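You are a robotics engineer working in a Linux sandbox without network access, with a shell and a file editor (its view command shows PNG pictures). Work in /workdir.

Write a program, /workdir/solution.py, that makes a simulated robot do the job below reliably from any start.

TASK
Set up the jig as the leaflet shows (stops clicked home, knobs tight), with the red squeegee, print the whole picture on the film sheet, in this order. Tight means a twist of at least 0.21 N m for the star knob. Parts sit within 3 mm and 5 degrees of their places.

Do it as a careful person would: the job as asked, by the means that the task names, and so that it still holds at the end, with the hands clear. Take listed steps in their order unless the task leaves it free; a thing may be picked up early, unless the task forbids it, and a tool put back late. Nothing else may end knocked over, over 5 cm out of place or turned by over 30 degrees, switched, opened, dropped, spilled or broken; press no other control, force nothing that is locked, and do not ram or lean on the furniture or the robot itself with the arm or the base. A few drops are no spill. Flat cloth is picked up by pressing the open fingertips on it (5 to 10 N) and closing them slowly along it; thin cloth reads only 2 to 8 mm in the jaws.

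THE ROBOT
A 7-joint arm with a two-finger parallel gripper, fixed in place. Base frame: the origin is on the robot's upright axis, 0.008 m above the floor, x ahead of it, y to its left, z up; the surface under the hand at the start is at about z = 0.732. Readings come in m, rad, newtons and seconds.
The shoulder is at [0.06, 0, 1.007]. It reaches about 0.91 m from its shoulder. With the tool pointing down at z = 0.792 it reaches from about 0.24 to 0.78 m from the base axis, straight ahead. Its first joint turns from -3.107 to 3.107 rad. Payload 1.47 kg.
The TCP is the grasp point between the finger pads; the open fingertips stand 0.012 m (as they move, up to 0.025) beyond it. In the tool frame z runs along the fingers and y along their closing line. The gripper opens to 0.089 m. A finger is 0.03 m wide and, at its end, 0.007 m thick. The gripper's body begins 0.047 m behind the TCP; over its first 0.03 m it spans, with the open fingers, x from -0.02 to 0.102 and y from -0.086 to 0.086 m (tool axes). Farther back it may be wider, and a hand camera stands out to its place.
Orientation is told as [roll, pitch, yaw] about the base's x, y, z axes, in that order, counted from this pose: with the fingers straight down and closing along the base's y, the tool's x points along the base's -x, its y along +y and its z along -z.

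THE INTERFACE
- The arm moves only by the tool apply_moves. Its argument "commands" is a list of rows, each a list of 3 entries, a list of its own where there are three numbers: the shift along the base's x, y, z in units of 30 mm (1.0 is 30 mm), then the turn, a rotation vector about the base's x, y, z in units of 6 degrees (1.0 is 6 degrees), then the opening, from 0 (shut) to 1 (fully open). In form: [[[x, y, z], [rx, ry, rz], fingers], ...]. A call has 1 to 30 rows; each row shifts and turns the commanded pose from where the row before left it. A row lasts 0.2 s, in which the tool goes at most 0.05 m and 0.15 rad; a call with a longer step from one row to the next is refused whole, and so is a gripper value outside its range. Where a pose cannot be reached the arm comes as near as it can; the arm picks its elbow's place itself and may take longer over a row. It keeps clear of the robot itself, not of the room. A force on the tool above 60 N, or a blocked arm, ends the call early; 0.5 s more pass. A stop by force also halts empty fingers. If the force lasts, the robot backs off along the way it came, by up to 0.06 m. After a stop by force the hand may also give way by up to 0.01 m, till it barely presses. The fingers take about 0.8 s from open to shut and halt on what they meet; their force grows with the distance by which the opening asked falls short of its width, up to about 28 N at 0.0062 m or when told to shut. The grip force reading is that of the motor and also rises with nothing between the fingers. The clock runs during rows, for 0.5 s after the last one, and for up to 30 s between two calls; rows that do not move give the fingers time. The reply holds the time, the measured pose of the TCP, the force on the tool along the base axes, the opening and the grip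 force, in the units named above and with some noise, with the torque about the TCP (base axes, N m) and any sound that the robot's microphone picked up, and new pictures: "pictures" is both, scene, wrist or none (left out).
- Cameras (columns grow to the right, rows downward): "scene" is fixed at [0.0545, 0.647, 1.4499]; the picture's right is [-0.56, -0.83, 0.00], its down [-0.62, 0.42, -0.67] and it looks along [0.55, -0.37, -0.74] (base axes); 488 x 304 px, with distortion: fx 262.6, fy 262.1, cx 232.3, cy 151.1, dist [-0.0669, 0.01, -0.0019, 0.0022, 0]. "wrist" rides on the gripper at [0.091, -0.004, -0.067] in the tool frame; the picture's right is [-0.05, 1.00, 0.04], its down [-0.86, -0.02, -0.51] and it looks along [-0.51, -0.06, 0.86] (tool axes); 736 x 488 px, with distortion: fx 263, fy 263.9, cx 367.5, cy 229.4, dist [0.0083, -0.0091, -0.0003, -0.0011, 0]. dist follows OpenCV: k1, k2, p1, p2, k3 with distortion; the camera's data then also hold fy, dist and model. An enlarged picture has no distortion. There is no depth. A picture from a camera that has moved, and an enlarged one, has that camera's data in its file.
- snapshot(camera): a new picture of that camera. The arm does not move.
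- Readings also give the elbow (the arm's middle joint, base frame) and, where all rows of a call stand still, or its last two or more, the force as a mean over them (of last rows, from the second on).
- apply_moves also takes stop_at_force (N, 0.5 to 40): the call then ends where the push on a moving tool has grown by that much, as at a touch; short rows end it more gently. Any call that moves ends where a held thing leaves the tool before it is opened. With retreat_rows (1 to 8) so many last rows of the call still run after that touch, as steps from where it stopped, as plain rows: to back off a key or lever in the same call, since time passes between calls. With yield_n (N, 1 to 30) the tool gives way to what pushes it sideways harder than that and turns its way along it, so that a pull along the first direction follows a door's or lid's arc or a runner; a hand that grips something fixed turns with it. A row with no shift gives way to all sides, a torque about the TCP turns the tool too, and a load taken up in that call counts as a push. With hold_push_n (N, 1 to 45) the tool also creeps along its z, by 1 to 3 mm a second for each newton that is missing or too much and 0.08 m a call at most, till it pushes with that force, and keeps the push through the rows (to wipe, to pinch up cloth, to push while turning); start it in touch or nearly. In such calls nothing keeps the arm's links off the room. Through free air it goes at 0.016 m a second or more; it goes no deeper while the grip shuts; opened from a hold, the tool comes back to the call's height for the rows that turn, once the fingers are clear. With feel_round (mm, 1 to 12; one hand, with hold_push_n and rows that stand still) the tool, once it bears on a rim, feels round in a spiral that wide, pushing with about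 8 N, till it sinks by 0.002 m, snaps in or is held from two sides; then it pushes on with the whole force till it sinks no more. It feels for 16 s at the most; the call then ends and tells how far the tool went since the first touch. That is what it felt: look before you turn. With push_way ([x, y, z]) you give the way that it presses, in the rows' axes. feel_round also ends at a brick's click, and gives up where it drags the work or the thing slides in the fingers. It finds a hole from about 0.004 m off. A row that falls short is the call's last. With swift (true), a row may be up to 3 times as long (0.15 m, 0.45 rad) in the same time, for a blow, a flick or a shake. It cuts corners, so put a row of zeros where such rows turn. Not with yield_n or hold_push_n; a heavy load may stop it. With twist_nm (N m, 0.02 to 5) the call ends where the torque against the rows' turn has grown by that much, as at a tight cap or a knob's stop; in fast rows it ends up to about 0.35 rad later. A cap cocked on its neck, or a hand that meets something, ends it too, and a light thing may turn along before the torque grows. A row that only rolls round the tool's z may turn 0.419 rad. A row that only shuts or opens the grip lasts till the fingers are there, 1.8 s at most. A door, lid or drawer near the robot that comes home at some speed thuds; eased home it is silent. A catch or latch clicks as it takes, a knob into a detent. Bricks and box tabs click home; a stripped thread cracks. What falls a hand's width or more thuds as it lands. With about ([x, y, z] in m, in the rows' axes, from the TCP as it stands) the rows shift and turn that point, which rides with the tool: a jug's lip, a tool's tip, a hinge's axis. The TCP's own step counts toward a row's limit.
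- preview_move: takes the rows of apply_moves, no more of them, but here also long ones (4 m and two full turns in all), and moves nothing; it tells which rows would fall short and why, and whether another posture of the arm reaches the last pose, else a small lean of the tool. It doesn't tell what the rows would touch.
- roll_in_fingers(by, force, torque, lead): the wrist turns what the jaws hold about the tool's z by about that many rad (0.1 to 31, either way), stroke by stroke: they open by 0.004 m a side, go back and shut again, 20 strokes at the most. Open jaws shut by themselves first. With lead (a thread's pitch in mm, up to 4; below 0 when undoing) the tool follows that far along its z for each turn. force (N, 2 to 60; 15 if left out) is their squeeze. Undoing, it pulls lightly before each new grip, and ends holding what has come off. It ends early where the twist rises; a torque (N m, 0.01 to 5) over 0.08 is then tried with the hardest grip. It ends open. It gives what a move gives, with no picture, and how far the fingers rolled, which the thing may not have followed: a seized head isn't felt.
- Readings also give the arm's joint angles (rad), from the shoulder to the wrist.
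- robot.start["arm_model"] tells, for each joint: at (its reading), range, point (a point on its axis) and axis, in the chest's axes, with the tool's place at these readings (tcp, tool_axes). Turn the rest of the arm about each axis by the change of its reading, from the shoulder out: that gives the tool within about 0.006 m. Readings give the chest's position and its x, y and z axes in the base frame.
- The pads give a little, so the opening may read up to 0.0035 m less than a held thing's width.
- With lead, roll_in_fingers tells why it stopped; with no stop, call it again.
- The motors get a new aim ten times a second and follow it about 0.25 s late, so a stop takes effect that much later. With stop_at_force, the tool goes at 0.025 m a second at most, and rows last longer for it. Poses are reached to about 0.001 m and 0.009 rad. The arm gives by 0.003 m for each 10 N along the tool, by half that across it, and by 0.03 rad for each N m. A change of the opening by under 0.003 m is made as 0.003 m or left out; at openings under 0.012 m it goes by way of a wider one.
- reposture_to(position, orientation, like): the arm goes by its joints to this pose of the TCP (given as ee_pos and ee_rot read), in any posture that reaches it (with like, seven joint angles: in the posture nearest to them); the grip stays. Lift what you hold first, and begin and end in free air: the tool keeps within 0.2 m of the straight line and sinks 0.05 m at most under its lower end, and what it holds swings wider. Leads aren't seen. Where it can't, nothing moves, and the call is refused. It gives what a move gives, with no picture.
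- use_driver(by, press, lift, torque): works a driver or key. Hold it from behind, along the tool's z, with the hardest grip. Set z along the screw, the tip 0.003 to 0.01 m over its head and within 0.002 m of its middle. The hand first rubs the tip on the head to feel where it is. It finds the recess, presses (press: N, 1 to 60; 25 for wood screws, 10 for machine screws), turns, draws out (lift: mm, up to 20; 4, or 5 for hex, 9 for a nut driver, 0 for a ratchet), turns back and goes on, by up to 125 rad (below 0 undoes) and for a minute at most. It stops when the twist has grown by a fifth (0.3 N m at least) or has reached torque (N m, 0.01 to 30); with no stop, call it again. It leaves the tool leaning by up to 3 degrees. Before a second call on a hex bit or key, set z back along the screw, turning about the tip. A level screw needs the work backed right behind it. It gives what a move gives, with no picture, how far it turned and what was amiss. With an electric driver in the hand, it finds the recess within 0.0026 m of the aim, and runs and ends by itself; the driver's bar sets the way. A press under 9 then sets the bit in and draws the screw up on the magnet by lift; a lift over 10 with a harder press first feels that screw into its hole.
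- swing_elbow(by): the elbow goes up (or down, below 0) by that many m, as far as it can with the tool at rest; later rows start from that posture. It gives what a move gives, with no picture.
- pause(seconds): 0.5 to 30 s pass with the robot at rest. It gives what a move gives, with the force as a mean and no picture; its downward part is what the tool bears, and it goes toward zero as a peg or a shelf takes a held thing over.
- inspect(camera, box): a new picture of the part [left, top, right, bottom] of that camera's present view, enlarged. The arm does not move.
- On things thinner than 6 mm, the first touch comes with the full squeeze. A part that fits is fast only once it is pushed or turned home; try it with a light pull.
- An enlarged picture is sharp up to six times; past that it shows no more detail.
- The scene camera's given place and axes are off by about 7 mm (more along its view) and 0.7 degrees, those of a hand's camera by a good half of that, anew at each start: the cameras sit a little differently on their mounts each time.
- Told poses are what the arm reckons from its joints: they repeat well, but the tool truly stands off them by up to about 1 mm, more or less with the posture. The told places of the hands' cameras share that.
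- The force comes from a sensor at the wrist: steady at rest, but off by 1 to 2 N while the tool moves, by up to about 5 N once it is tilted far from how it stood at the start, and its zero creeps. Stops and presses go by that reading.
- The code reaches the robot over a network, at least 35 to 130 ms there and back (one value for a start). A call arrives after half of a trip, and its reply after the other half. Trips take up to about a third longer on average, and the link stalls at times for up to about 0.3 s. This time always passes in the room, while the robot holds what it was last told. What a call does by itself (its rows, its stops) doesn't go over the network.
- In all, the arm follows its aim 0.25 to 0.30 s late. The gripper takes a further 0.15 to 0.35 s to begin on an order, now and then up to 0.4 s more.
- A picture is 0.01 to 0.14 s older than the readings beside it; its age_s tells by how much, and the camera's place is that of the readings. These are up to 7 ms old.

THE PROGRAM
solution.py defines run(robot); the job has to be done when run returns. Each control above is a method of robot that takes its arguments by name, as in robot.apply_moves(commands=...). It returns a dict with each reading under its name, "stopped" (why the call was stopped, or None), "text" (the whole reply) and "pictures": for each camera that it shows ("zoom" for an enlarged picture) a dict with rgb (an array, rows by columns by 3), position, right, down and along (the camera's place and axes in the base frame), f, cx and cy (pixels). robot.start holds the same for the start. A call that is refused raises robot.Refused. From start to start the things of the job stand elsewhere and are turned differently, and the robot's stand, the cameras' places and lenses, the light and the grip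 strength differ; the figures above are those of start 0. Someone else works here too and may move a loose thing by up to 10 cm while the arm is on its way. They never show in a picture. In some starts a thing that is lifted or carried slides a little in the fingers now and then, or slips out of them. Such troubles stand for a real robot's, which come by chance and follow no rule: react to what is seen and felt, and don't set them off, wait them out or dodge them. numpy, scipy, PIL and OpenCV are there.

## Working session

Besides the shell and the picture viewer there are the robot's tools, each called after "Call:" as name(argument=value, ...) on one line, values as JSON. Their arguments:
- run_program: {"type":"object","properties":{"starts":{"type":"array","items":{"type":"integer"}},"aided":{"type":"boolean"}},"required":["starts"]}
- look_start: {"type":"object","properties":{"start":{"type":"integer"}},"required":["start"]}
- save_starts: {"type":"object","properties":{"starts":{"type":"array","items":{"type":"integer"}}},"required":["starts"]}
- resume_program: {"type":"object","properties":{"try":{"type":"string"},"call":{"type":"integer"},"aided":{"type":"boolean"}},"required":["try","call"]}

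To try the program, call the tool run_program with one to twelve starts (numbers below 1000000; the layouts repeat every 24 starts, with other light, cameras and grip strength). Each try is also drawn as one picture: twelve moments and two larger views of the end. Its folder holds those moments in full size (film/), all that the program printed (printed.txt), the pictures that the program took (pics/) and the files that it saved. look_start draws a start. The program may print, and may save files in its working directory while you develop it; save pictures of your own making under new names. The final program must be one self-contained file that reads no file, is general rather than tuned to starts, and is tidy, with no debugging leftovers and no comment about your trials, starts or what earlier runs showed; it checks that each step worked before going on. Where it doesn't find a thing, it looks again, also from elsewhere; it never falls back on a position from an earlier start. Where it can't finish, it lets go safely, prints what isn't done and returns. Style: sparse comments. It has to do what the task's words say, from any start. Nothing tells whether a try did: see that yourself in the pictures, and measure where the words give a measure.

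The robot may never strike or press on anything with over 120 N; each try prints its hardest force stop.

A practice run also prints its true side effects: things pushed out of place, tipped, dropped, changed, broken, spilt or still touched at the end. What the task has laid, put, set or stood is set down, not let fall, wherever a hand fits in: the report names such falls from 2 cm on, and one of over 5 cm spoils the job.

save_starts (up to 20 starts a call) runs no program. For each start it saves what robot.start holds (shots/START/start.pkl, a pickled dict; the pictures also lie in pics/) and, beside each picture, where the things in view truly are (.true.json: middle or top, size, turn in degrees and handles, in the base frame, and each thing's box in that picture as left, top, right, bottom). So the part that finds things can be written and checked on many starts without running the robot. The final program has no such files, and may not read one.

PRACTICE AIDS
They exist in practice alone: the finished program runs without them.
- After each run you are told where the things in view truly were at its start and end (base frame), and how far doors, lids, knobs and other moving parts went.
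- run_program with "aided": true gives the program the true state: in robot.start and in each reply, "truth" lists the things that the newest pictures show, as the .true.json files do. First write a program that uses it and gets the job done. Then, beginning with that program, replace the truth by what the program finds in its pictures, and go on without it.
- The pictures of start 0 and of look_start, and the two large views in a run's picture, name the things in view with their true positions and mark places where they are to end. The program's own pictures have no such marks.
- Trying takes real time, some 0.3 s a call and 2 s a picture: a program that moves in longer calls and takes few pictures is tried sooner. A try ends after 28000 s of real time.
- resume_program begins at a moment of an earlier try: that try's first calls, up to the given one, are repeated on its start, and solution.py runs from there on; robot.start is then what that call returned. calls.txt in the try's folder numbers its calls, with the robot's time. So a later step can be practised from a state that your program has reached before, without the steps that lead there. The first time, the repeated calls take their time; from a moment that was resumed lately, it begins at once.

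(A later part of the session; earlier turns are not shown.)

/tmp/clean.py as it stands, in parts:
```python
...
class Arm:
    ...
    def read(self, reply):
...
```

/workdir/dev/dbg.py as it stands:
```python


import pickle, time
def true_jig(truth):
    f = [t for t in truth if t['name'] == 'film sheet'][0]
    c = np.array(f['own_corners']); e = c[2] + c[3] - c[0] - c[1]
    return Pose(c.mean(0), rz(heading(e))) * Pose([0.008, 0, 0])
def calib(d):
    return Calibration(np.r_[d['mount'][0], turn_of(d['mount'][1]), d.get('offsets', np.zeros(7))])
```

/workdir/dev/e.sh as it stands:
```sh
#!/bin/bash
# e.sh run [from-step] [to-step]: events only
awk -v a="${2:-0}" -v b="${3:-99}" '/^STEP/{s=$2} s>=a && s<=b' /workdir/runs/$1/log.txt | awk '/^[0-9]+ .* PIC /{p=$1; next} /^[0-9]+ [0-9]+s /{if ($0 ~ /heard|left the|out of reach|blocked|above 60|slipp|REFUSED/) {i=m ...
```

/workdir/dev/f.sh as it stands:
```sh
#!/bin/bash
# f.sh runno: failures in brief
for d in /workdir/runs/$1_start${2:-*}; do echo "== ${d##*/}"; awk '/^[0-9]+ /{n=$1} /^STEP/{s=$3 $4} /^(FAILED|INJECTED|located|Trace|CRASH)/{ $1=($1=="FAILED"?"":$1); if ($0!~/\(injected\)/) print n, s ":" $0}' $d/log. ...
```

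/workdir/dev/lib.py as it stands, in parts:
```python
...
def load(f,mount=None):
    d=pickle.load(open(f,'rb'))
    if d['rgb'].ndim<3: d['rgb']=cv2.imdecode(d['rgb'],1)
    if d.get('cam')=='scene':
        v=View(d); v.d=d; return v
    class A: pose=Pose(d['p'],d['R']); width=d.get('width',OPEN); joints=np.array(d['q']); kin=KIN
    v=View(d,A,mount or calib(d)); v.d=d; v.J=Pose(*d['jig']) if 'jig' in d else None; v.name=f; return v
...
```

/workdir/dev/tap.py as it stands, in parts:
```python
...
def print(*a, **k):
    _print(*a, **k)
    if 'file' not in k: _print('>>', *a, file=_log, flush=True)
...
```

Call:
run_program(starts=[1,3,5,7,8,9,10,11], aided=true)

```text
start 1: the program ran to its end; ended at 1521 s after 533 calls; force stops 0; side effects: none; picture: runs/037_start1/film.png
truly, at the start (base frame, m): teal printing screen middle [0.556, 0.544, 0.762], turned -3.0 degrees; brass spacer middle [0.552, -0.195, 0.763], turned -121.0 degrees; brass spacer middle [0.482, -0.368, 0.763], turned -81.0 degrees; brass spacer middle [0.685, -0.064, 0.763], turned 177.0 degrees; brass spacer middle [0.52, -0.097, 0.763], turned 80.0 degrees; clamp bar middle [0.782, -0.122, 0.754], turned -176.0 degrees; clamp bar middle [0.681, -0.347, 0.754], turned 75.0 degrees; register stop middle [0.447, -0.116, 0.758], turned -34.0 degrees; register stop middle [0.63, -0.118, 0.758], turned 166.0 degrees; register stop middle [0.589, -0.128, 0.758], turned 38.0 degrees; star knob middle [0.626, -0.406, 0.763], turned 105.0 degrees; star knob middle [0.454, -0.181, 0.763], turned -128.0 degrees; star knob middle [0.614, -0.192, 0.763], turned 169.0 degrees; star knob middle [0.679, -0.154, 0.763], turned -23.0 degrees; red squeegee middle [0.734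, -0.168, 0.807], turned -88.0 degrees; film sheet middle [0.569, 0.126, 0.768], its own corners [[0.456, 0.206, 0.768], [0.463, 0.036, 0.768], [0.683, 0.045, 0.768], [0.676, 0.215, 0.768]], 100% lying open
truly, at the end (base frame, m): teal printing screen middle [0.578, 0.126, 0.782], turned -88.0 degrees; clamp bar middle [0.573, 0.253, 0.799], turned 92.0 degrees; clamp bar middle [0.583, -0.001, 0.799], turned 92.0 degrees; register stop middle [0.728, 0.192, 0.778], turned 119.0 degrees; register stop middle [0.733, 0.072, 0.778], turned 96.0 degrees; star knob middle [0.497, -0.004, 0.817], turned 115.0 degrees; star knob middle [0.657, 0.256, 0.817], turned -121.0 degrees; star knob middle [0.667, 0.002, 0.817], turned -119.0 degrees; star knob middle [0.487, 0.25, 0.817], turned -162.0 degrees; red squeegee middle [0.735, -0.168, 0.807], turned -88.0 degrees; film sheet middle [0.569, 0.126, 0.768], its own corners [[0.456, 0.206, 0.768], [0.463, 0.036, 0.768], [0.683, 0.045, 0.768], [0.676, 0.215, 0.768]], 100% lying open; leaflet middle [0.947, 0.172, 0.879], turned -78.0 degrees
The jig is set up and the picture is printed.

start 3: the program ran to its end; ended at 1765 s after 649 calls; force stops 0; side effects: none; picture: runs/037_start3/film.png
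truly, at the start (base frame, m): teal printing screen middle [0.118, 0.649, 0.749], turned 120.0 degrees; brass spacer middle [0.534, 0.103, 0.75], turned -17.0 degrees; brass spacer middle [0.409, 0.151, 0.75], turned 72.0 degrees; brass spacer middle [0.434, 0.076, 0.75], turned -125.0 degrees; brass spacer middle [0.567, 0.258, 0.75], turned -38.0 degrees; clamp bar middle [0.592, 0.046, 0.741], turned -50.0 degrees; clamp bar middle [0.726, 0.009, 0.741], turned 128.0 degrees; register stop middle [0.58, 0.289, 0.744], turned -95.0 degrees; register stop middle [0.558, 0.422, 0.744], turned 68.0 degrees; star knob middle [0.521, 0.321, 0.749], turned -103.0 degrees; star knob middle [0.739, 0.189, 0.749], turned 104.0 degrees; star knob middle [0.406, 0.203, 0.749], turned 123.0 degrees; star knob middle [0.476, 0.174, 0.749], turned 2.0 degrees; red squeegee middle [0.645, 0.285, 0.793], turned -45.0 degrees; film sheet middle [0.324, 0.386, 0.754], its own corners [[0.187, 0.368, 0.754], [0.308, 0.248, 0.754], [0.462, 0.405, 0.754], [0.341, 0.524, 0.754]], 100% lying open; leaflet middle [0.617, 0.643, 0.859], turned -49.0 degrees
truly, at the end (base frame, m): teal printing screen middle [0.33, 0.392, 0.769], turned -44.0 degrees; clamp bar middle [0.239, 0.482, 0.785], turned -44.0 degrees; clamp bar middle [0.421, 0.304, 0.785], turned 136.0 degrees; register stop middle [0.395, 0.544, 0.765], turned -58.0 degrees; register stop middle [0.48, 0.459, 0.765], turned 176.0 degrees; star knob middle [0.361, 0.242, 0.803], turned -51.0 degrees; star knob middle [0.18, 0.421, 0.803], turned 13.0 degrees; star knob middle [0.48, 0.364, 0.803], turned 24.0 degrees; star knob middle [0.299, 0.542, 0.803], turned 15.0 degrees; red squeegee middle [0.645, 0.284, 0.793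], turned -45.0 degrees; film sheet middle [0.324, 0.386, 0.754], its own corners [[0.187, 0.368, 0.754], [0.308, 0.248, 0.754], [0.462, 0.405, 0.754], [0.341, 0.524, 0.754]], 100% lying open; leaflet middle [0.617, 0.643, 0.859], turned -49.0 degrees
The jig is set up and the picture is printed.

start 5: the program ran to its end; ended at 2800 s after 1403 calls; force stops 0; side effects: none; picture: runs/037_start5/film.png
truly, at the start (base frame, m): teal printing screen middle [0.013, 0.747, 0.744], turned -132.0 degrees; brass spacer middle [0.467, 0.151, 0.745], turned -30.0 degrees; brass spacer middle [0.608, 0.007, 0.745], turned -100.0 degrees; brass spacer middle [0.546, 0.431, 0.745], turned 141.0 degrees; brass spacer middle [0.401, 0.213, 0.745], turned -116.0 degrees; clamp bar middle [0.565, 0.182, 0.736], turned -45.0 degrees; clamp bar middle [0.659, 0.163, 0.736], turned -51.0 degrees; register stop middle [0.44, 0.299, 0.74], turned 124.0 degrees; register stop middle [0.355, 0.209, 0.74], turned 160.0 degrees; register stop middle [0.662, 0.397, 0.74], turned 58.0 degrees; star knob middle [0.355, 0.168, 0.745], turned -136.0 degrees; star knob middle [0.469, 0.264, 0.745], turned -88.0 degrees; star knob middle [0.407, 0.273, 0.745], turned 37.0 degrees; star knob middle [0.523, 0.316, 0.745], turned -132.0 degrees; red squeegee middle [0.63, 0.351, 0.789], turned -39.0 degrees; film sheet middle [0.301, 0.423, 0.75], its own corners [[0.166, 0.392, 0.75], [0.297, 0.284, 0.75], [0.437, 0.454, 0.75], [0.305, 0.562, 0.75]], 100% lying open
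truly, at the end (base frame, m): teal printing screen middle [0.307, 0.43, 0.764], turned -39.0 degrees; brass spacer middle [0.263, 0.576, 0.763], turned -7.0 degrees; clamp bar middle [0.208, 0.511, 0.781], turned -40.0 degrees; clamp bar middle [0.405, 0.35, 0.781], turned -39.0 degrees; register stop middle [0.357, 0.586, 0.76], turned 111.0 degrees; register stop middle [0.45, 0.51, 0.76], turned 24.0 degrees; star knob middle [0.458, 0.414, 0.799], turned 172.0 degrees; star knob middle [0.262, 0.575, 0.799], turned -72.0 degrees; star knob middle [0.405, 0.271, 0.745], turned 37.0 degrees; star knob middle [0.154, 0.444, 0.799], turned -175.0 degrees; red squeegee middle [0.63, 0.351, 0.789], turned -39.0 degrees; film sheet middle [0.301, 0.423, 0.75], its own corners [[0.166, 0.392, 0.75], [0.297, 0.284, 0.75], [0.437, 0.454, 0.75], [0.305, 0.562, 0.75]], 100% lying open; retarder tin middle [0.207, 1.018, 0.768], turned -69.0 degrees
Not done (no knob is to be seen): knob 4, print

start 7: the program ran to its end; ended at 1585 s after 555 calls; force stops 0; side effects: none; picture: runs/037_start7/film.png
truly, at the start (base frame, m): teal printing screen middle [0.198, 0.696, 0.745], turned 118.0 degrees; brass spacer middle [0.646, 0.14, 0.746], turned -58.0 degrees; brass spacer middle [0.685, 0.385, 0.746], turned 111.0 degrees; brass spacer middle [0.532, 0.076, 0.746], turned 137.0 degrees; brass spacer middle [0.537, 0.275, 0.746], turned -93.0 degrees; clamp bar middle [0.663, 0.049, 0.737], turned -35.0 degrees; clamp bar middle [0.79, 0.061, 0.737], turned -45.0 degrees; register stop middle [0.444, 0.092, 0.74], turned -156.0 degrees; register stop middle [0.582, 0.09, 0.74], turned -81.0 degrees; register stop middle [0.207, 0.311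, 0.74], turned 143.0 degrees; star knob middle [0.574, 0.308, 0.745], turned 96.0 degrees; star knob middle [0.56, 0.172, 0.745], turned 79.0 degrees; star knob middle [0.814, 0.27, 0.745], turned 111.0 degrees; star knob middle [0.464, 0.186, 0.745], turned 106.0 degrees; red squeegee middle [0.692, 0.273, 0.789], turned -44.0 degrees; film sheet middle [0.37, 0.372, 0.75], its own corners [[0.233, 0.352, 0.75], [0.355, 0.234, 0.75], [0.508, 0.392, 0.75], [0.386, 0.51, 0.75]], 100% lying open
truly, at the end (base frame, m): teal printing screen middle [0.376, 0.378, 0.765], turned -44.0 degrees; clamp bar middle [0.285, 0.466, 0.781], turned -44.0 degrees; clamp bar middle [0.467, 0.29, 0.781], turned -44.0 degrees; register stop middle [0.44, 0.53, 0.761], turned 136.0 degrees; register stop middle [0.526, 0.446, 0.761], turned -65.0 degrees; star knob middle [0.526, 0.35, 0.799], turned -162.0 degrees; star knob middle [0.226, 0.405, 0.799], turned 101.0 degrees; star knob middle [0.408, 0.228, 0.799], turned -149.0 degrees; star knob middle [0.344, 0.527, 0.799], turned 161.0 degrees; red squeegee middle [0.693, 0.273, 0.789], turned -44.0 degrees; film sheet middle [0.37, 0.372, 0.75], its own corners [[0.233, 0.352, 0.75], [0.355, 0.234, 0.75], [0.508, 0.392, 0.75], [0.386, 0.51, 0.75]], 100% lying open
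The jig is set up and the picture is printed.

start 8: the program ran to its end; ended at 1640 s after 618 calls; force stops 0; side effects: none; picture: runs/037_start8/film.png
truly, at the start (base frame, m): teal printing screen middle [0.157, 0.604, 0.762], turned -10.0 degrees; brass spacer middle [0.503, 0.119, 0.763], turned 90.0 degrees; brass spacer middle [0.492, 0.174, 0.763], turned 7.0 degrees; brass spacer middle [0.588, 0.163, 0.763], turned -83.0 degrees; brass spacer middle [0.623, 0.226, 0.763], turned -149.0 degrees; clamp bar middle [0.647, 0.063, 0.754], turned -51.0 degrees; clamp bar middle [0.725, 0.008, 0.754], turned -68.0 degrees; register stop middle [0.663, 0.233, 0.757], turned -154.0 degrees; register stop middle [0.803, -0.035, 0.757], turned 97.0 degrees; register stop middle [0.53, 0.203, 0.757], turned -69.0 degrees; star knob middle [0.604, 0.422, 0.762], turned -73.0 degrees; star knob middle [0.594, 0.471, 0.762], turned -173.0 degrees; star knob middle [0.732, 0.312, 0.762], turned 147.0 degrees; star knob middle [0.404, 0.105, 0.762], turned 53.0 degrees; red squeegee middle [0.712, 0.241, 0.806], turned -45.0 degrees; film sheet middle [0.391, 0.343, 0.767], its own corners [[0.253, 0.324, 0.767], [0.374, 0.205, 0.767], [0.529, 0.362, 0.767], [0.407, 0.481, 0.767]], 100% lying open
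truly, at the end (base frame, m): teal printing screen middle [0.397, 0.349, 0.782], turned -45.0 degrees; clamp bar middle [0.306, 0.439, 0.798], turned -45.0 degrees; clamp bar middle [0.488, 0.26, 0.798], turned -45.0 degrees; register stop middle [0.461, 0.5, 0.778], turned -47.0 degrees; register stop middle [0.547, 0.416, 0.778], turned -76.0 degrees; star knob middle [0.547, 0.32, 0.816], turned -74.0 degrees; star knob middle [0.246, 0.377, 0.816], turned -169.0 degrees; star knob middle [0.427, 0.199, 0.816], turned -43.0 degrees; star knob middle [0.366, 0.498, 0.816], turned 14.0 degrees; red squeegee middle [0.711, 0.242, 0.806], turned 136.0 degrees; film sheet middle [0.391, 0.343, 0.767], its own corners [[0.253, 0.324, 0.767], [0.374, 0.205, 0.767], [0.529, 0.362, 0.767], [0.407, 0.481, 0.767]], 100% lying open; leaflet middle [0.703, 0.593, 0.889], turned -41.0 degrees
The jig is set up and the picture is printed.

start 9: the program ran to its end; ended at 1546 s after 544 calls; force stops 0; side effects: none; picture: runs/037_start9/film.png
truly, at the start (base frame, m): teal printing screen middle [0.476, 0.335, 0.762], turned -165.0 degrees; brass spacer middle [0.253, -0.28, 0.763], turned 32.0 degrees; brass spacer middle [0.376, -0.326, 0.763], turned -34.0 degrees; brass spacer middle [0.462, -0.33, 0.763], turned 93.0 degrees; brass spacer middle [0.632, -0.171, 0.763], turned -160.0 degrees; clamp bar middle [0.349, -0.457, 0.754], turned -97.0 degrees; clamp bar middle [0.353, -0.534, 0.754], turned -98.0 degrees; register stop middle [0.473, -0.266, 0.758], turned -127.0 degrees; register stop middle [0.26, -0.585, 0.758], turned 16.0 degrees; register stop middle [0.461, -0.372, 0.758], turned -158.0 degrees; star knob middle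 [0.632, -0.467, 0.763], turned -152.0 degrees; star knob middle [0.308, -0.388, 0.763], turned -27.0 degrees; star knob middle [0.401, -0.593, 0.763], turned 65.0 degrees; star knob middle [0.623, -0.415, 0.763], turned 107.0 degrees; red squeegee middle [0.528, -0.392, 0.807], turned -95.0 degrees; film sheet middle [0.399, -0.081, 0.768], its own corners [[0.297, 0.013, 0.768], [0.283, -0.156, 0.768], [0.502, -0.174, 0.768], [0.516, -0.005, 0.768]], 100% lying open
truly, at the end (base frame, m): teal printing screen middle [0.407, -0.081, 0.782], turned -95.0 degrees; clamp bar middle [0.417, 0.045, 0.799], turned -95.0 degrees; clamp bar middle [0.398, -0.208, 0.799], turned -95.0 degrees; register stop middle [0.555, -0.154, 0.779], turned 23.0 degrees; register stop middle [0.565, -0.034, 0.779], turned -1.0 degrees; star knob middle [0.482, -0.215, 0.817], turned -156.0 degrees; star knob middle [0.502, 0.038, 0.817], turned -6.0 degrees; star knob middle [0.312, -0.201, 0.817], turned 81.0 degrees; star knob middle [0.333, 0.052, 0.817], turned 174.0 degrees; red squeegee middle [0.527, -0.392, 0.807], turned -95.0 degrees; film sheet middle [0.399, -0.081, 0.768], its own corners [[0.297, 0.013, 0.768], [0.283, -0.156, 0.768], [0.502, -0.174, 0.768], [0.516, -0.005, 0.768]], 100% lying open; leaflet middle [0.801, -0.17, 0.88], turned -101.0 degrees
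The jig is set up and the picture is printed.

start 10: the program ran to its end; ended at 1871 s after 835 calls; force stops 0; side effects: none; picture: runs/037_start10/film.png
truly, at the start (base frame, m): teal printing screen middle [0.176, 0.786, 0.752], turned -94.0 degrees; brass spacer middle [0.56, -0.04, 0.753], turned 33.0 degrees; brass spacer middle [0.402, 0.156, 0.753], turned 39.0 degrees; brass spacer middle [0.763, 0.23, 0.753], turned -173.0 degrees; brass spacer middle [0.683, 0.308, 0.753], turned 11.0 degrees; clamp bar middle [0.518, 0.102, 0.744], turned -62.0 degrees; clamp bar middle [0.668, -0.018, 0.744], turned 162.0 degrees; register stop middle [0.509, 0.271, 0.748], turned -32.0 degrees; register stop middle [0.645, 0.19, 0.748], turned -31.0 degrees; star knob middle [0.484, -0.011, 0.753], turned -75.0 degrees; star knob middle [0.47, 0.168, 0.753], turned 25.0 degrees; star knob middle [0.455, 0.241, 0.753], turned 2.0 degrees; star knob middle [0.572, 0.448, 0.753], turned 173.0 degrees; red squeegee middle [0.636, 0.273, 0.797], turned -51.0 degrees; film sheet middle [0.33, 0.412, 0.758], its own corners [[0.191, 0.41, 0.758], [0.297, 0.277, 0.758], [0.469, 0.415, 0.758], [0.363, 0.547, 0.758]], 100% lying open
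truly, at the end (base frame, m): teal printing screen middle [0.336, 0.418, 0.772], turned -51.0 degrees; clamp bar middle [0.258, 0.517, 0.789], turned -52.0 degrees; clamp bar middle [0.416, 0.319, 0.789], turned 129.0 degrees; star knob middle [0.349, 0.265, 0.807], turned -22.0 degrees; star knob middle [0.482, 0.371, 0.807], turned 38.0 degrees; star knob middle [0.323, 0.57, 0.807], turned 10.0 degrees; star knob middle [0.19, 0.464, 0.807], turned 7.0 degrees; red squeegee middle [0.637, 0.273, 0.797], turned -51.0 degrees; film sheet middle [0.33, 0.412, 0.758], its own corners [[0.191, 0.41, 0.758], [0.297, 0.277, 0.758], [0.469, 0.415, 0.758], [0.363, 0.547, 0.758]], 100% lying open; leaflet middle [0.654, 0.601, 0.878], turned -58.0 degrees
Not done (the fingers missed the squeegee): print

start 11: the program ran to its end; ended at 1692 s after 770 calls; force stops 0; side effects: none; picture: runs/037_start11/film.png
truly, at the start (base frame, m): teal printing screen middle [0.11, 0.667, 0.749], turned -19.0 degrees; brass spacer middle [0.534, 0.305, 0.75], turned 65.0 degrees; brass spacer middle [0.468, 0.176, 0.75], turned -88.0 degrees; brass spacer middle [0.453, 0.228, 0.75], turned 90.0 degrees; brass spacer middle [0.427, 0.044, 0.75], turned -89.0 degrees; clamp bar middle [0.57, 0.074, 0.741], turned -32.0 degrees; clamp bar middle [0.622, 0.02, 0.741], turned -40.0 degrees; register stop middle [0.495, 0.455, 0.745], turned -59.0 degrees; register stop middle [0.34, 0.131, 0.745], turned -114.0 degrees; star knob middle [0.492, 0.107, 0.75], turned 4.0 degrees; star knob middle [0.395, 0.11, 0.75], turned 22.0 degrees; star knob middle [0.626, 0.37, 0.75], turned -4.0 degrees; star knob middle [0.492, 0.508, 0.75], turned 145.0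 degrees; red squeegee middle [0.625, 0.281, 0.794], turned -44.0 degrees; film sheet middle [0.303, 0.379, 0.755], its own corners [[0.165, 0.358, 0.755], [0.288, 0.24, 0.755], [0.44, 0.399, 0.755], [0.318, 0.517, 0.755]], 100% lying open
truly, at the end (base frame, m): teal printing screen middle [0.308, 0.385, 0.769], turned -44.0 degrees; clamp bar middle [0.216, 0.473, 0.786], turned -44.0 degrees; clamp bar middle [0.4, 0.298, 0.786], turned -44.0 degrees; register stop middle [0.371, 0.537, 0.765], turned -39.0 degrees; register stop middle [0.458, 0.454, 0.765], turned -12.0 degrees; star knob middle [0.459, 0.358, 0.804], turned 44.0 degrees; star knob middle [0.276, 0.534, 0.804], turned 38.0 degrees; star knob middle [0.341, 0.235, 0.81], turned -14.0 degrees; star knob middle [0.158, 0.411, 0.804], turned 131.0 degrees; red squeegee middle [0.625, 0.281, 0.794], turned -44.0 degrees; film sheet middle [0.303, 0.379, 0.755], its own corners [[0.165, 0.358, 0.755], [0.288, 0.24, 0.755], [0.44, 0.399, 0.755], [0.318, 0.517, 0.755]], 100% lying open
Not done (the arm did not arrive (stopped in row 3: the held thing left the tool; the commanded pose is now the measured one)): knob 4, print
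```

```bash
cd /workdir; dev/f.sh 037
```

```text
== 037_start1

== 037_start10
528 print:located squeegee 0.46 6 [ 155. -322. 41.] [-0.25 -0. 0.97]  [-10.5 22.4 -2. ] tilt 90 | 546 print:located squeegee 0.33 6 [ 142. -288. 33.] [0.16 0.19 0.97]  [ 3.3 -11.1 6.1] tilt 90 | 564 print:located squeegee 0.49 6 [ 149. -285. 38.] [-0.08 0.01 1. ]  [ -3.9 -14.4 0.7] tilt 90 | 582 print:located squeegee 0.54 6 [ 128. -300. 45.] [0.42 0. 0.91]  [16.9 0.1 -5.5] tilt 90 | 600 print: the fingers missed the squeegee (+1) | 629 print: the fingers met something beside the squeegee | 644 print: the fingers missed the squeegee (+2) | 705 print:located squeegee 0.6 6 [ 157. -299. 44.] [-0.42 0.01 0.91]  [-12.8 -0.1 -4.8] tilt 85 | 716 print: the fingers missed the squeegee (+1) | 758 print:located squeegee 0.6 6 [ 162. -300. 44.] [-0.4 -0. 0.92]  [-16.2 0.1 -4.9] tilt 90 | 769 print: the fingers missed the squeegee | 799 print:located squeegee 0.37 6 [ 143. -314. 29.] [ 0.13 -0.17 0.98]  [ 1.3 14.2 9.7] tilt 90 | 817 print:located squeegee 0.53 6 [ 127. -300. 44.] [ 0.42 -0. 0.91]  [17.5 0.7 -5.2] tilt 90 | 828 print: the fingers missed the squeegee
== 037_start11
461 knob4: the knob is not at its place (+8) | 753 knob4: SLIP
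== 037_start3
550 print:located squeegee 0.44 6 [ 154. -319. 41.] [-0.22 0. 0.98]  [-9.5 19.1 -2.3] tilt 90 | 568 print:located squeegee 0.49 6 [ 141. -302. 39.] [ 0.08 -0. 1. ]  [ 2.9 1.7 -0.2] tilt 90 | 586 print:located squeegee 0.31 6 [ 145. -290. 42.] [-0.05 0.12 0.99]  [-1.4 -9.6 -3.2] tilt 90 | 604 print:located squeegee 0.51 6 [ 142. -301. 39.] [0.07 0.01 1. ]  [ 2.5 0.8 -0.1] tilt 90
== 037_start5
60 stop1: the fingers missed the stop | 80 stop1: the fingers met something beside the stop | 164 stop2: the fingers met something beside the stop (+7) | 356 stop3: the fingers met something beside the stop (+1) | 748 knob4: no knob is to be seen (+9)
== 037_start7
368 knob2: the knob is not where it was
== 037_start8
528 print:located squeegee 0.39 6 [ 155. -326. 37.] [-0.2 -0.08 0.98]  [-10.4 25.5 1.8] tilt 90 | 546 print:located squeegee 0.48 6 [ 140. -302. 37.] [0.09 0.01 1. ]  [5. 1.3 1.6] tilt 90 | 564 print:located squeegee 0.34 6 [ 162. -259. 45.] [-0.42 -0. 0.91]  [-17.6 -41.2 -6.9] tilt 90 | 582 print:located squeegee 0.82 6 [ 145. -300. 40.] [ 0.01 -0. 1. ]  [ 0.1 -0.7 -1.2] tilt 90
== 037_start9
144 stop3: the stop is not where it was
```

```bash
cd /workdir && for s in 10 3 8 1; do echo == $s; grep -n "^squeegee" runs/037_start$s/log.txt | cut -c1-100; dev/e.sh 037_start$s 16 16 130 | head -7; done; echo; dev/e.sh 037_start11 15 15 150 | head -24
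```

```text
== 10
51:squeegee 0.64080733 0.5169722980881779 [ 0.1451 -0.2998  0.057 ]
55:squeegee 0.70524776 0.2833333333333333 [ 0.1449 -0.3     0.057 ]
 STEP 16 print
503 fit squeegee 0.51 1.0 [-0.5 0. 0. ] 0.0 T jig [0.3 0. 0.2] tilt 90
507 fit squeegee 0.57 1.0 [-1. -0.4 0. ] 0.0 T jig [0.9 0.1 0.2] tilt 90
located squeegee 0.46 6 [155. -322. 41.] [-0.25 -0. 0.97] T jig [-10.5 22.4 -2. ] tilt 90
located squeegee 0.33 6 [142. -288. 33.] [0.16 0.19 0.97] T jig [3.3 -11.1 6.1] tilt 90
located squeegee 0.49 6 [149. -285. 38.] [-0.08 0.01 1. ] T jig [-3.9 -14.4 0.7] tilt 90
located squeegee 0.54 6 [128. -300. 45.] [0.42 0. 0.91] T jig [16.9 0.1 -5.5] tilt 90
== 3
51:squeegee 0.45681727 0.4489715189873418 [ 0.1448 -0.2999  0.057 ]
55:squeegee 0.67253083 0.5166666666666667 [ 0.1438 -0.3005  0.057 ]
 STEP 16 print
525 fit squeegee 0.5 1.0 [-0.1 -0.2 0. ] 0.0 T jig [0.4 0.6 -0. ] tilt 90
529 fit squeegee 0.57 1.0 [-0.3 0.4 0. ] 0.0 T jig [0.2 -0. -0. ] tilt 90
located squeegee 0.44 6 [154. -319. 41.] [-0.22 0. 0.98] T jig [-9.5 19.1 -2.3] tilt 90
located squeegee 0.49 6 [141. -302. 39.] [0.08 -0. 1. ] T jig [2.9 1.7 -0.2] tilt 90
located squeegee 0.31 6 [145. -290. 42.] [-0.05 0.12 0.99] T jig [-1.4 -9.6 -3.2] tilt 90
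located squeegee 0.51 6 [142. -301. 39.] [0.07 0.01 1. ] T jig [2.5 0.8 -0.1] tilt 90
== 8
51:squeegee 0.7721788 0.5336041358936484 [ 0.1449 -0.3     0.057 ]
55:squeegee 0.71938974 0.43333333333333335 [ 0.1451 -0.2999  0.057 ]
 STEP 16 print
496 fit squeegee 0.42 1.0 [-0.2 -0. 0. ] 0.0 T jig [-0.4 -0.8 -0.6] tilt 90
500 fit squeegee 0.65 1.0 [-0.4 -0.2 0. ] 0.0 T jig [-0.1 -0.8 -0.6] tilt 90
bare 0.7769
507 fit squeegee 0.59 1.0 [-0.1 0. 0. ] 0.0 T jig [-0. -0.9 -0.6] tilt 90
located squeegee 0.39 6 [155. -326. 37.] [-0.2 -0.08 0.98] T jig [-10.4 25.5 1.8] tilt 90
located squeegee 0.48 6 [140. -302. 37.] [0.09 0.01 1. ] T jig [5. 1.3 1.6] tilt 90
== 1
51:squeegee 0.5527966 0.29092319627618307 [ 0.1429 -0.3002  0.057 ]
55:squeegee 0.71278304 0.6166666666666667 [ 0.1454 -0.3     0.057 ]
 STEP 16 print
494 fit squeegee 0.61 1.0 [-0.1 0.1 0. ] 0.0 T jig [-0.3 -0.8 0.3] tilt 90
bare 0.7066
501 fit squeegee 0.64 1.0 [-0.2 0.1 0. ] 0.0 T jig [-0.1 -0.9 0.3] tilt 90
505 fit squeegee 0.9 1.0 [0.1 1.7 0. ] 0.0 T jig [-0.3 -2.5 0.3] tilt 90
511 fit squeegee 0.84 0.88 [-0.1 0.4 0.2] 0.0 T tool [0.6 0.1 0.7] tilt 90
slid 0.0004 T tool [0.3 0.1 0.5] tilt 90

 STEP 15 knob 4
441 fit knob 0.8 1.0 [-0.4 -0.1 0. ] 0.0 T jig [-0.2 -1.8 0.3] tilt 0
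hole 0.9992 TRUE-way 0.00
446 fit knob 0.85 1.0 [0.7 0.4 0. ] 0.0 T jig [-1. -1.6 0.3] tilt 0
slip_on 0.0024
caught 0.2 13.9
sits knob 0.44 0.0013 T jig [-0.1 0.3 -0.7] tilt 0
461 FAILED fit_knob the knob is not at its place
sits knob 0.44 0.0013 T jig [-0.1 0.3 -0.7] tilt 0
472 fit knob 0.33 1.0 [0.2 -1. 0. ] 0.01 T jig [-0.2 -0. -0.7] tilt 0
476 fit knob 0.68 1.0 [0.2 -1. 0. ] 0.0 T jig [-0.2 -0. -0.7] tilt 0
slip_on 0.0029
caught 0.1 12.9
sits knob 0.44 0.0014 T jig [0. 0.3 -0.7] tilt 0
495 FAILED fit_knob the knob is not at its place
sits knob 0.44 0.0014 T jig [0. 0.3 -0.7] tilt 0
506 fit knob 0.33 1.0 [0.3 -1.1 0. ] 0.0 T jig [-0.1 0.1 -0.7] tilt 0
510 fit knob 0.67 1.0 [0.5 -0.9 0. ] 0.01 T jig [-0.5 0.1 -0.7] tilt 0
slip_on 0.0011
slip_on 0.0011
caught 0.3 10.0
sits knob 0.45 0.0011 T jig [-0.1 0. -0.7] tilt 0
529 FAILED fit_knob the knob is not at its place
sits knob 0.46 0.0011 T jig [-0.1 0. -0.7] tilt 0
```

```bash
cd /workdir && dev/e.sh 037_start5 0 3 130 | cut -c1-130 | head -90
```

```text
 STEP 0 look over the table
jig 0.9748 [0.3066 0.4289 0.7492] 0.8803 [0.0053 0.0058 -0.0016] [0.0049 0.0038 0.0089] [-0.0012 0. 0.001 -0.0001 0.0006 -0.0005 0
leaflet [0.2574 -0.0551 -0.0715 1.0572] -0.7453
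plate 0.0004 [-0.1 -0.3 0.7]
jig 0.9751 [0.3066 0.429 0.7497] 0.8804 [0.0053 0.0061 -0.0019] [0.0053 0.0039 0.0088] [-0.0011 -0.0001 0.001 -0.0003 0.0006 -0.00
squeegee 0.7288 0.5419 [0.1455 -0.2997 0.057 ]
squeegee 0.7449 0.85 [0.1456 -0.2995 0.057 ]
 new screen [58. 429. 12.] 0.87 1.0
 new stop [-16. -186. 8.] 1.0 0.0
 new stop [200. -295. 8.] 1.0 0.0
 new spacer [152. -185. 13.] 0.92 1.0
 new bar [-27. -356. 4.] 0.62 1.0
 new knob [52. -240. 13.] 0.83 1.0
 new bar [18. -442. 4.] 0.99 1.0
 new stop [-139. -175. 8.] 1.0 0.0
 new spacer [-135. -502. 13.] 1.0 1.0
 new spacer [-112. -300. 13.] 0.9 1.0
 new spacer [-106. -209. 13.] 0.96 1.0
 new knob [-169. -205. 13.] 0.86 1.0
 new knob [-25. -231. 13.] 1.0 1.0
48 STEP 1 stop 1
52 fit stop 0.98 1.0 [0.4 0.1 0. ] 0.0 T jig [0.4 0.5 0.3] tilt 90
57 fit stop 0.0 0.0 [0. 0. 0.] 0.0 T jig [16.7 67.1 0.3] tilt 88
57 FAILED fit_stop the fingers missed the stop
sits stop 0.0 0.0 T jig [64.9 -287.8 -20.2] tilt 89
72 fit stop 0.97 1.0 [0.1 -0.3 0. ] 0.0 T jig [0.6 0.6 0.3] tilt 90
75 fit stop 0.96 1.0 [0.6 -0.5 0. ] 0.0 T jig [0.6 1.3 0.3] tilt 90
hole 1.0149 TRUE-way 0.99
79 fit stop 0.97 1.0 [0.7 -0.1 0. ] 0.0 T jig [0.2 1.2 0.3] tilt 90
79 FAILED fit_stop the fingers met something beside the stop
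sits stop 0.0 0.0 T jig [64.9 -287.8 -20.2] tilt 89
92 fit stop 0.97 1.0 [0.5 -0.3 0. ] 0.0 T jig [0. 1.2 0.3] tilt 90
95 fit stop 0.96 0.86 [1.6 -0.1 0. ] 0.0 T jig [-0.9 2.5 0.3] tilt 90
hole 1.0006 TRUE-way 1.00
99 fit knob 0.97 1.0 [0.2 0. 0. ] 0.0 T jig [-0.5 0.3 0.3] tilt 0
112 fit stop 0.98 1.0 [0.3 -0.3 0. ] 0.0 T jig [0.1 1. 0.3] tilt 90
116 fit stop 0.98 1.0 [-1. 0.2 0. ] 0.01 T jig [0.6 0.1 0.3] tilt 90
129 fit stop 0.97 1.0 [0.3 -0.3 0. ] 0.0 T jig [-0.4 1.2 0.3] tilt 89
134 fit stop 0.87 1.0 [-0.2 0.4 0. ] 0.0 T jig [-0.6 0.8 0.3] tilt 89
slip_on -0.0008
caught 0.9 9.3
sits stop 1.0 0.0003 T jig [0.5 1.1 1.8] tilt 0
154 285s fit_stop/press heard: snap stopped in row 16: the force on the tool changed by as much as was asked; the commanded pose n
stop pressed 0.0002 ['heard: snap']
150 STEP 2 stop 2
160 fit stop 0.86 1.0 [0.1 -0.3 0. ] 0.0 T jig [0.8 0.7 0.3] tilt 90
160 FAILED fit_stop the fingers met something beside the stop
sits stop 0.0 1.1102e-16 T jig [0.2 121.1 -0.2] tilt 0
 new stop [217. -228. 8.] 1.0 0.0
 gone stop [201. -295. 8.] 1.0 0.0
179 fit stop 0.96 1.0 [-0.4 -0. 0. ] 0.01 T jig [0.8 0.2 0.3] tilt 89
182 fit stop 0.95 1.0 [1. 0. 0.] 0.0 T jig [0.2 1. 0.3] tilt 89
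hole 1.0212 TRUE-way 0.01
187 fit stop 0.95 1.0 [1. -0.2 0. ] 0.0 T jig [0.4 1.1 0.3] tilt 89
187 FAILED fit_stop the fingers met something beside the stop
sits stop 0.0 5.5511e-17 T jig [0.2 121.1 -0.2] tilt 0
200 fit stop 0.94 1.0 [-0.5 0.1 0. ] 0.0 T jig [0.9 0.4 0.3] tilt 89
200 FAILED fit_stop the fingers met something beside the stop
sits stop 0.0 5.5511e-17 T jig [0.2 121.1 -0.2] tilt 0
217 fit stop 0.96 1.0 [-0.1 -0.3 0. ] 0.01 T jig [0.5 0.7 0.3] tilt 90
221 fit stop 0.97 1.0 [0.6 -0.1 0. ] 0.0 T jig [0.2 1.3 0.3] tilt 90
221 FAILED fit_stop the fingers met something beside the stop
sits stop 0.0 0.0 T jig [0.2 121.1 -0.2] tilt 0
234 fit stop 0.96 1.0 [0.3 -0.1 0. ] 0.0 T jig [0.5 1.4 0.3] tilt 89
239 fit stop 0.95 1.0 [-0. 0.4 0. ] 0.01 T jig [0.2 1.1 0.3] tilt 89
239 FAILED fit_stop the fingers met something beside the stop
sits stop 0.0 1.1102e-16 T jig [0.2 121.1 -0.2] tilt 0
252 fit stop 0.92 1.0 [0.2 -0.5 0. ] 0.01 T jig [0.4 0.3 0.3] tilt 90
252 FAILED fit_stop the fingers met something beside the stop
sits stop 0.0 5.5511e-17 T jig [0.2 121.1 -0.2] tilt 0
268 fit stop 0.89 1.0 [-0. -0.2 0. ] 0.01 T jig [0.7 0.6 0.3] tilt 89
268 FAILED fit_stop the fingers met something beside the stop
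sits stop 0.0 0.0 T jig [0.2 121.1 -0.2] tilt 0
284 fit stop 0.87 1.0 [0.1 -0.4 0. ] 0.01 T jig [0.8 1. 0.3] tilt 90
288 fit stop 0.97 1.0 [0.7 0.4 0. ] 0.0 T jig [0.1 1.3 0.3] tilt 90
288 FAILED fit_stop the fingers met something beside the stop
sits stop 0.0 1.1102e-16 T jig [0.2 121.1 -0.2] tilt 0
301 fit stop 0.96 1.0 [-0.2 -0.2 0. ] 0.0 T jig [1.1 1. 0.3] tilt 89
306 fit stop 0.95 1.0 [0.7 0.6 0. ] 0.0 T jig [0.2 1.2 0.3] tilt 89
310 fit_stop/mount/put_round/make_room/set_down/carry/travel/glide reposture_to REFUSED it found no way there; nothing moved [0.4 
320 fit stop 0.97 1.0 [0. -0.4 0. ] 0.01 T jig [0.6 -0.1 0.3] tilt 89
326 fit stop 0.88 1.0 [0.5 0.3 0. ] 0.0 T jig [0.1 0.1 0.3] tilt 89
slip_on -0.0009
caught 1.0 11.5
sits stop 1.0 0.0003 T jig [0.8 0.7 1.8] tilt 0
346 571s fit_stop/press heard: snap stopped in row 15: the force on the tool changed by as much as was asked; the commanded pose n
stop pressed 3.1200e-07 ['heard: snap']
342 STEP 3 stop 3
352 fit stop 0.97 1.0 [-0. -0.3 0. ] 0.0 T jig [0.3 0.8 0.3] tilt 90
352 FAILED fit_stop the fingers met something beside the stop
```

```bash
cd /workdir && cat dev/pp.py dev/c.sh; dev/c.sh 037_start5 156 166 230; python3 dev/pp.py 037 3 520 10:503 11:461 5:159,160,164,165
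```

```text
exec(open('/workdir/dev/lib.py').read())
# pp.py runno ncols width start:n,n-m ...
W=int(sys.argv[3]); out=[]
for a in sys.argv[4:]:
    s,ns=a.split(':')
    for f in sorted(glob.glob(f'/workdir/runs/{int(sys.argv[1]):03d}_start{s}/i*.pkl')):
        n=int(f[-8:-4])
        if any(int(x.split('-')[0])<=n<=int(x.split('-')[-1]) for x in ns.split(',')):
            im=load(f).rgb; im=cv2.resize(im,(W,int(W*im.shape[0]/im.shape[1])),interpolation=cv2.INTER_AREA); im=255*(im/255)**0.75
            im=np.ascontiguousarray(im.astype(np.uint8)); cv2.putText(im,f'{s}:{n}',(3,14),0,0.5,(255,255,0),1); out.append(im)
show(out,int(sys.argv[2]))
#!/bin/bash
# c.sh run from to [cols]: calls and notes in that range
awk -v a=$2 -v b=$3 '/^[0-9]+ /{n=$1} n>=a && n<=b' /workdir/runs/$1/log.txt | grep -v -E ' PIC |^STATE' | sed -E -e 's/the force on the tool changed by as much as was asked.*/FORCE/; s/mean force[^]]*\]//; s/  */ /g; s/\[ /[/g; s/ \]/]/g; s/command=/n/; s/ push_wa=\[0, 0, -1\]//; s/TRUE-off/T/; s/([0-9]\.[0-9]{4})[0-9]+/\1/g; s/^([0-9]+ [0-9]+s) [a-z_]+\//\1 /' | if [ -z "$Q" ]; then sed -E 's/ r \[[^]]*\]//; s/ q \[[^]]*\]//; s/ T \[[^]]*\] w/ w/'; else cat; fi | cut -c1-${4:-220}
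156 289s mount/put_round/find/look_down/hover/travel/glide reposture_to p [-44.4 -134.6 99.5] F [-0.2 -0.4 0.2] w0.0 g22.8
157 291s mount/put_round/find/look_down/hover/travel/jaws n1 p [-44.3 -134.4 99.3] F [-0.2 -0.2 0.2] w88.9 g0.1 
158 292s mount/put_round/find/look_down/hover/travel/climb n2 p [-44.3 -134.4 99.3] F [-0.4 -0.3 0.3] w88.9 g0.1 
fit stop 0.86 1.0 [0.1 -0.3 0.] 0.0 T jig [0.8 0.7 0.3] tilt 90
161 297s mount/put_round/make_room/take/travel/glide reposture_to p [-18.6 -191.6 47.8] F [-0.2 0.4 0.4] w88.9 g0.0
162 299s mount/put_round/make_room/take/travel/jaws n1 p [-18.1 -191.9 47.3] F [0.4 0. 0.1] w30.0 g0.1 
163 300s mount/put_round/make_room/take/travel/climb n2 p [-18.1 -191.9 47.3] F [0.3 0.3 0.1] w30.0 g0.1 
164 302s mount/put_round/make_room/take n9 stop_at=6 p [-16.6 -192.1 24.8] F [0.4 -0.3 2.] w30.0 g0.0 stopped in row 7: FORCE
FAILED fit_stop the fingers met something beside the stop
```

View /workdir/v/a.png

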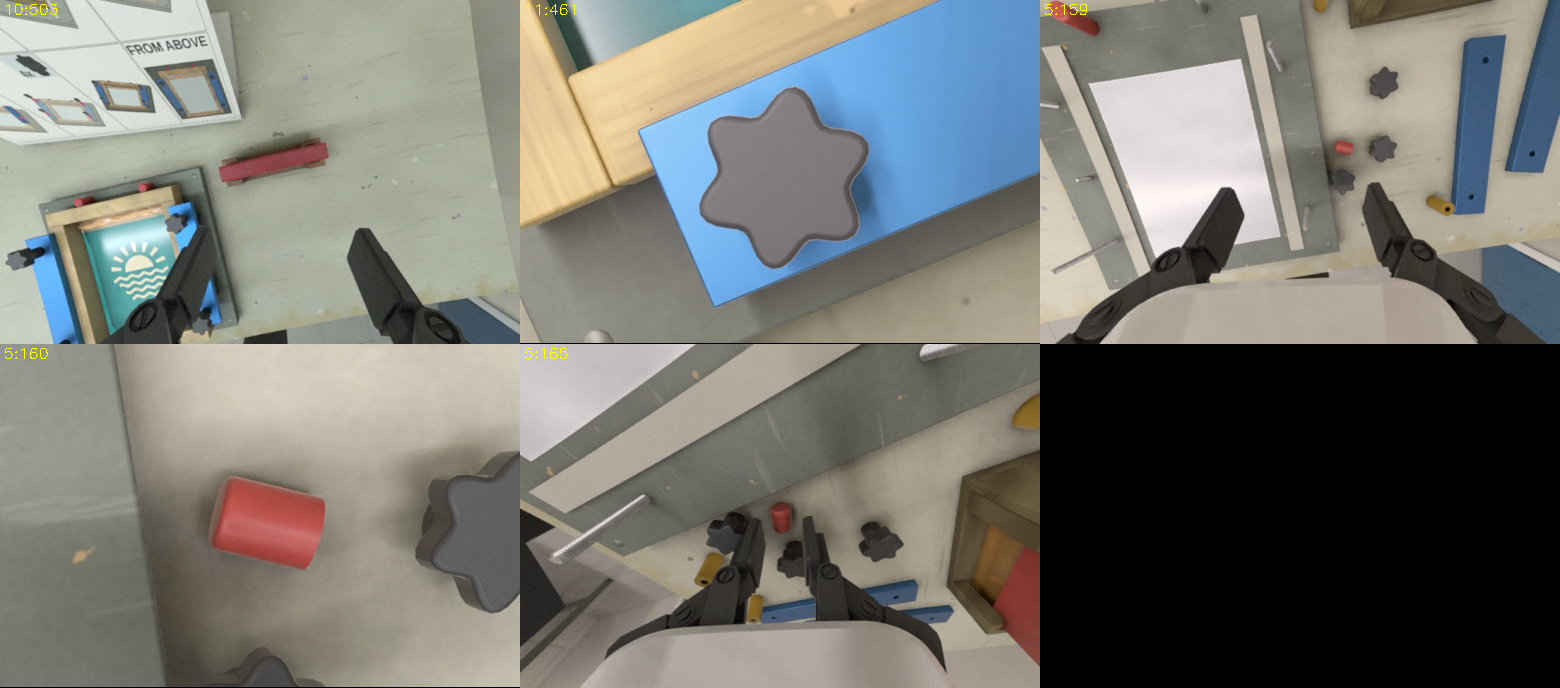

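```bash
cd /workdir && cat > /tmp/a.py <<'EOF'
exec(open('/workdir/dev/lib.py').read())
v=load('/workdir/runs/037_start5/i0159.pkl')
for t in v.d['truth']:
    if 'knob' in t['name'] or 'squee' in t['name']: print(t)
import collections
c=collections.Counter()
for r in ('022','024','027','035','036','037'):
    fs=glob.glob(f'/workdir/runs/{r}_*/i*.pkl'); print(r,len(fs))
EOF
python3 /tmp/a.py; du -sh runs; df -h /workdir | tail -1; cat dev/cache.py dev/t_see.py | head -60; nproc; free -g
```

```text
{'name': 'star knob', 'centre': [0.703, 0.045, 0.745], 'size': [0.033, 0.029, 0.026], 'yaw': 134.0, 'tilt': 0, 'foot_top_z': [0.732, 0.758]}
{'name': 'star knob', 'centre': [0.469, 0.264, 0.745], 'size': [0.033, 0.029, 0.026], 'yaw': -88.0, 'tilt': 0, 'foot_top_z': [0.732, 0.758]}
{'name': 'star knob', 'centre': [0.407, 0.273, 0.745], 'size': [0.033, 0.029, 0.026], 'yaw': 37.0, 'tilt': 0, 'foot_top_z': [0.732, 0.758]}
{'name': 'star knob', 'centre': [0.523, 0.316, 0.745], 'size': [0.033, 0.029, 0.026], 'yaw': -132.0, 'tilt': 0, 'foot_top_z': [0.732, 0.758]}
{'name': 'red squeegee', 'centre': [0.63, 0.351, 0.789], 'size': [0.15, 0.098, 0.022], 'yaw': -39.0, 'tilt': 90, 'foot_top_z': [0.74, 0.838]}
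022 1207
024 623
027 499
035 953
036 1256
037 1260
3.8G	runs
/dev/vda        252G  5.3G   76G   7% /
exec(open('dev/lib.py').read())
def log(*a): pass
def survey_of(run):
    V=[v for v in views(run)[:14] if v.d['kind']=='wrist']; M=Pose(*V[8].d['mount'])
    for v in V: v.remount(M)
    B=Bench(V[8].J,vec(.06,0,1))
    for v in V: B.balance(v)
    old=run<'009'; S=[V[0]]+(V[6:11] if old else V[7:12]); f=f'/tmp/sv_{run}.pkl'
    if os.path.exists(f): B.things=[Thing(k,Pose(p,R),1,s) for k,p,R,s in pickle.load(open(f,'rb'))]
    else:
        B.find_squeegee(S); B.find_leaflet(V[11] if old else V[6])
        pickle.dump([(t.kind,t.pose.p,t.pose.R,np.abs(t.corners).max()/np.abs(np.concatenate(PIECES[t.kind])).max()) for t in B.things],open(f,'wb'))
    T={(t['name'].split()[-1],tuple(t['centre'])):t for v in V for t in v.d['truth']}
    return B,S,T
exec(open('dev/cache.py').read())
import collections
def log(*a): pass
Q=collections.defaultdict(list); F=collections.defaultdict(list); crops=[]
def crop(v,im,t,label):
    c=v.project(t.pose.p); M=np.float32([[2,0,60-2*c[0]],[0,2,60-2*c[1]]]); a=cv2.warpAffine(255*(v.rgb/255)**.7,M,(120,120)); b=np.dstack([cv2.warpAffine(im*255,M,(120,120))]*3)
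    dots(b,(v.project(t.pose(t.outline(v,40)[0]))-c)*2+60,(255,0,0),.6); o=np.ascontiguousarray(np.hstack([a,b]).astype(np.uint8)); cv2.putText(o,label,(2,11),0,.4,(0,255,0),1); crops.append(o)
for run in sys.argv[2:]:
    B,S,T=survey_of(run)
    s=B.all('squeegee')[0]; x=[t for k,t in T.items() if k[0]=='squeegee'][0]; o=f"sq {((s.pose.p-x['centre'])*1000).round(1)} {wrap(np.degrees(s.pose.yaw)-x['yaw']-90,180):.1f} q{s.quality:.2f}"
    best=collections.defaultdict(float)
    for v in S:
        for kind in sys.argv[1].split(','):
            im=shade(v,kind)
            for t in B.spot(v,im,B.open_to(v,kind),kind):
                if not B.in_sight(v,t): continue
                k=min([k for k in T if k[0]==kind],key=lambda k:norm(k[1]-t.pose.p)); d=norm(k[1]-t.pose.p)
                if d<.004 and t.lying==(kind=='stop') and not t.upside_down:
                    Q[kind].append(t.quality); best[k]=max(best[k],t.quality)
                    if t.quality<.65: crop(v,im,t,f'{t.quality:.2f}')
                elif t.quality>.5: F[kind].append((round(t.quality,2),round(d,3))); crop(v,im,t,f'F{t.quality:.2f} {t.pose.R[2,2]:.0f}')
    print(run,o,' '.join(f'{k[0][:2]}{best[k]:.2f}' for k in sorted(T) if k[0] in sys.argv[1]))
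for k in Q: print(k,len(Q[k]),np.percentile(Q[k],[5,25,50,75]).round(2),F[k])
show(crops[:36],6,os.environ.get('OUT','/workdir/v/a.png'))
2
               total        used        free      shared  buff/cache   available
Mem:               3           0           3           0           0           3
Swap:              0           0           0
```

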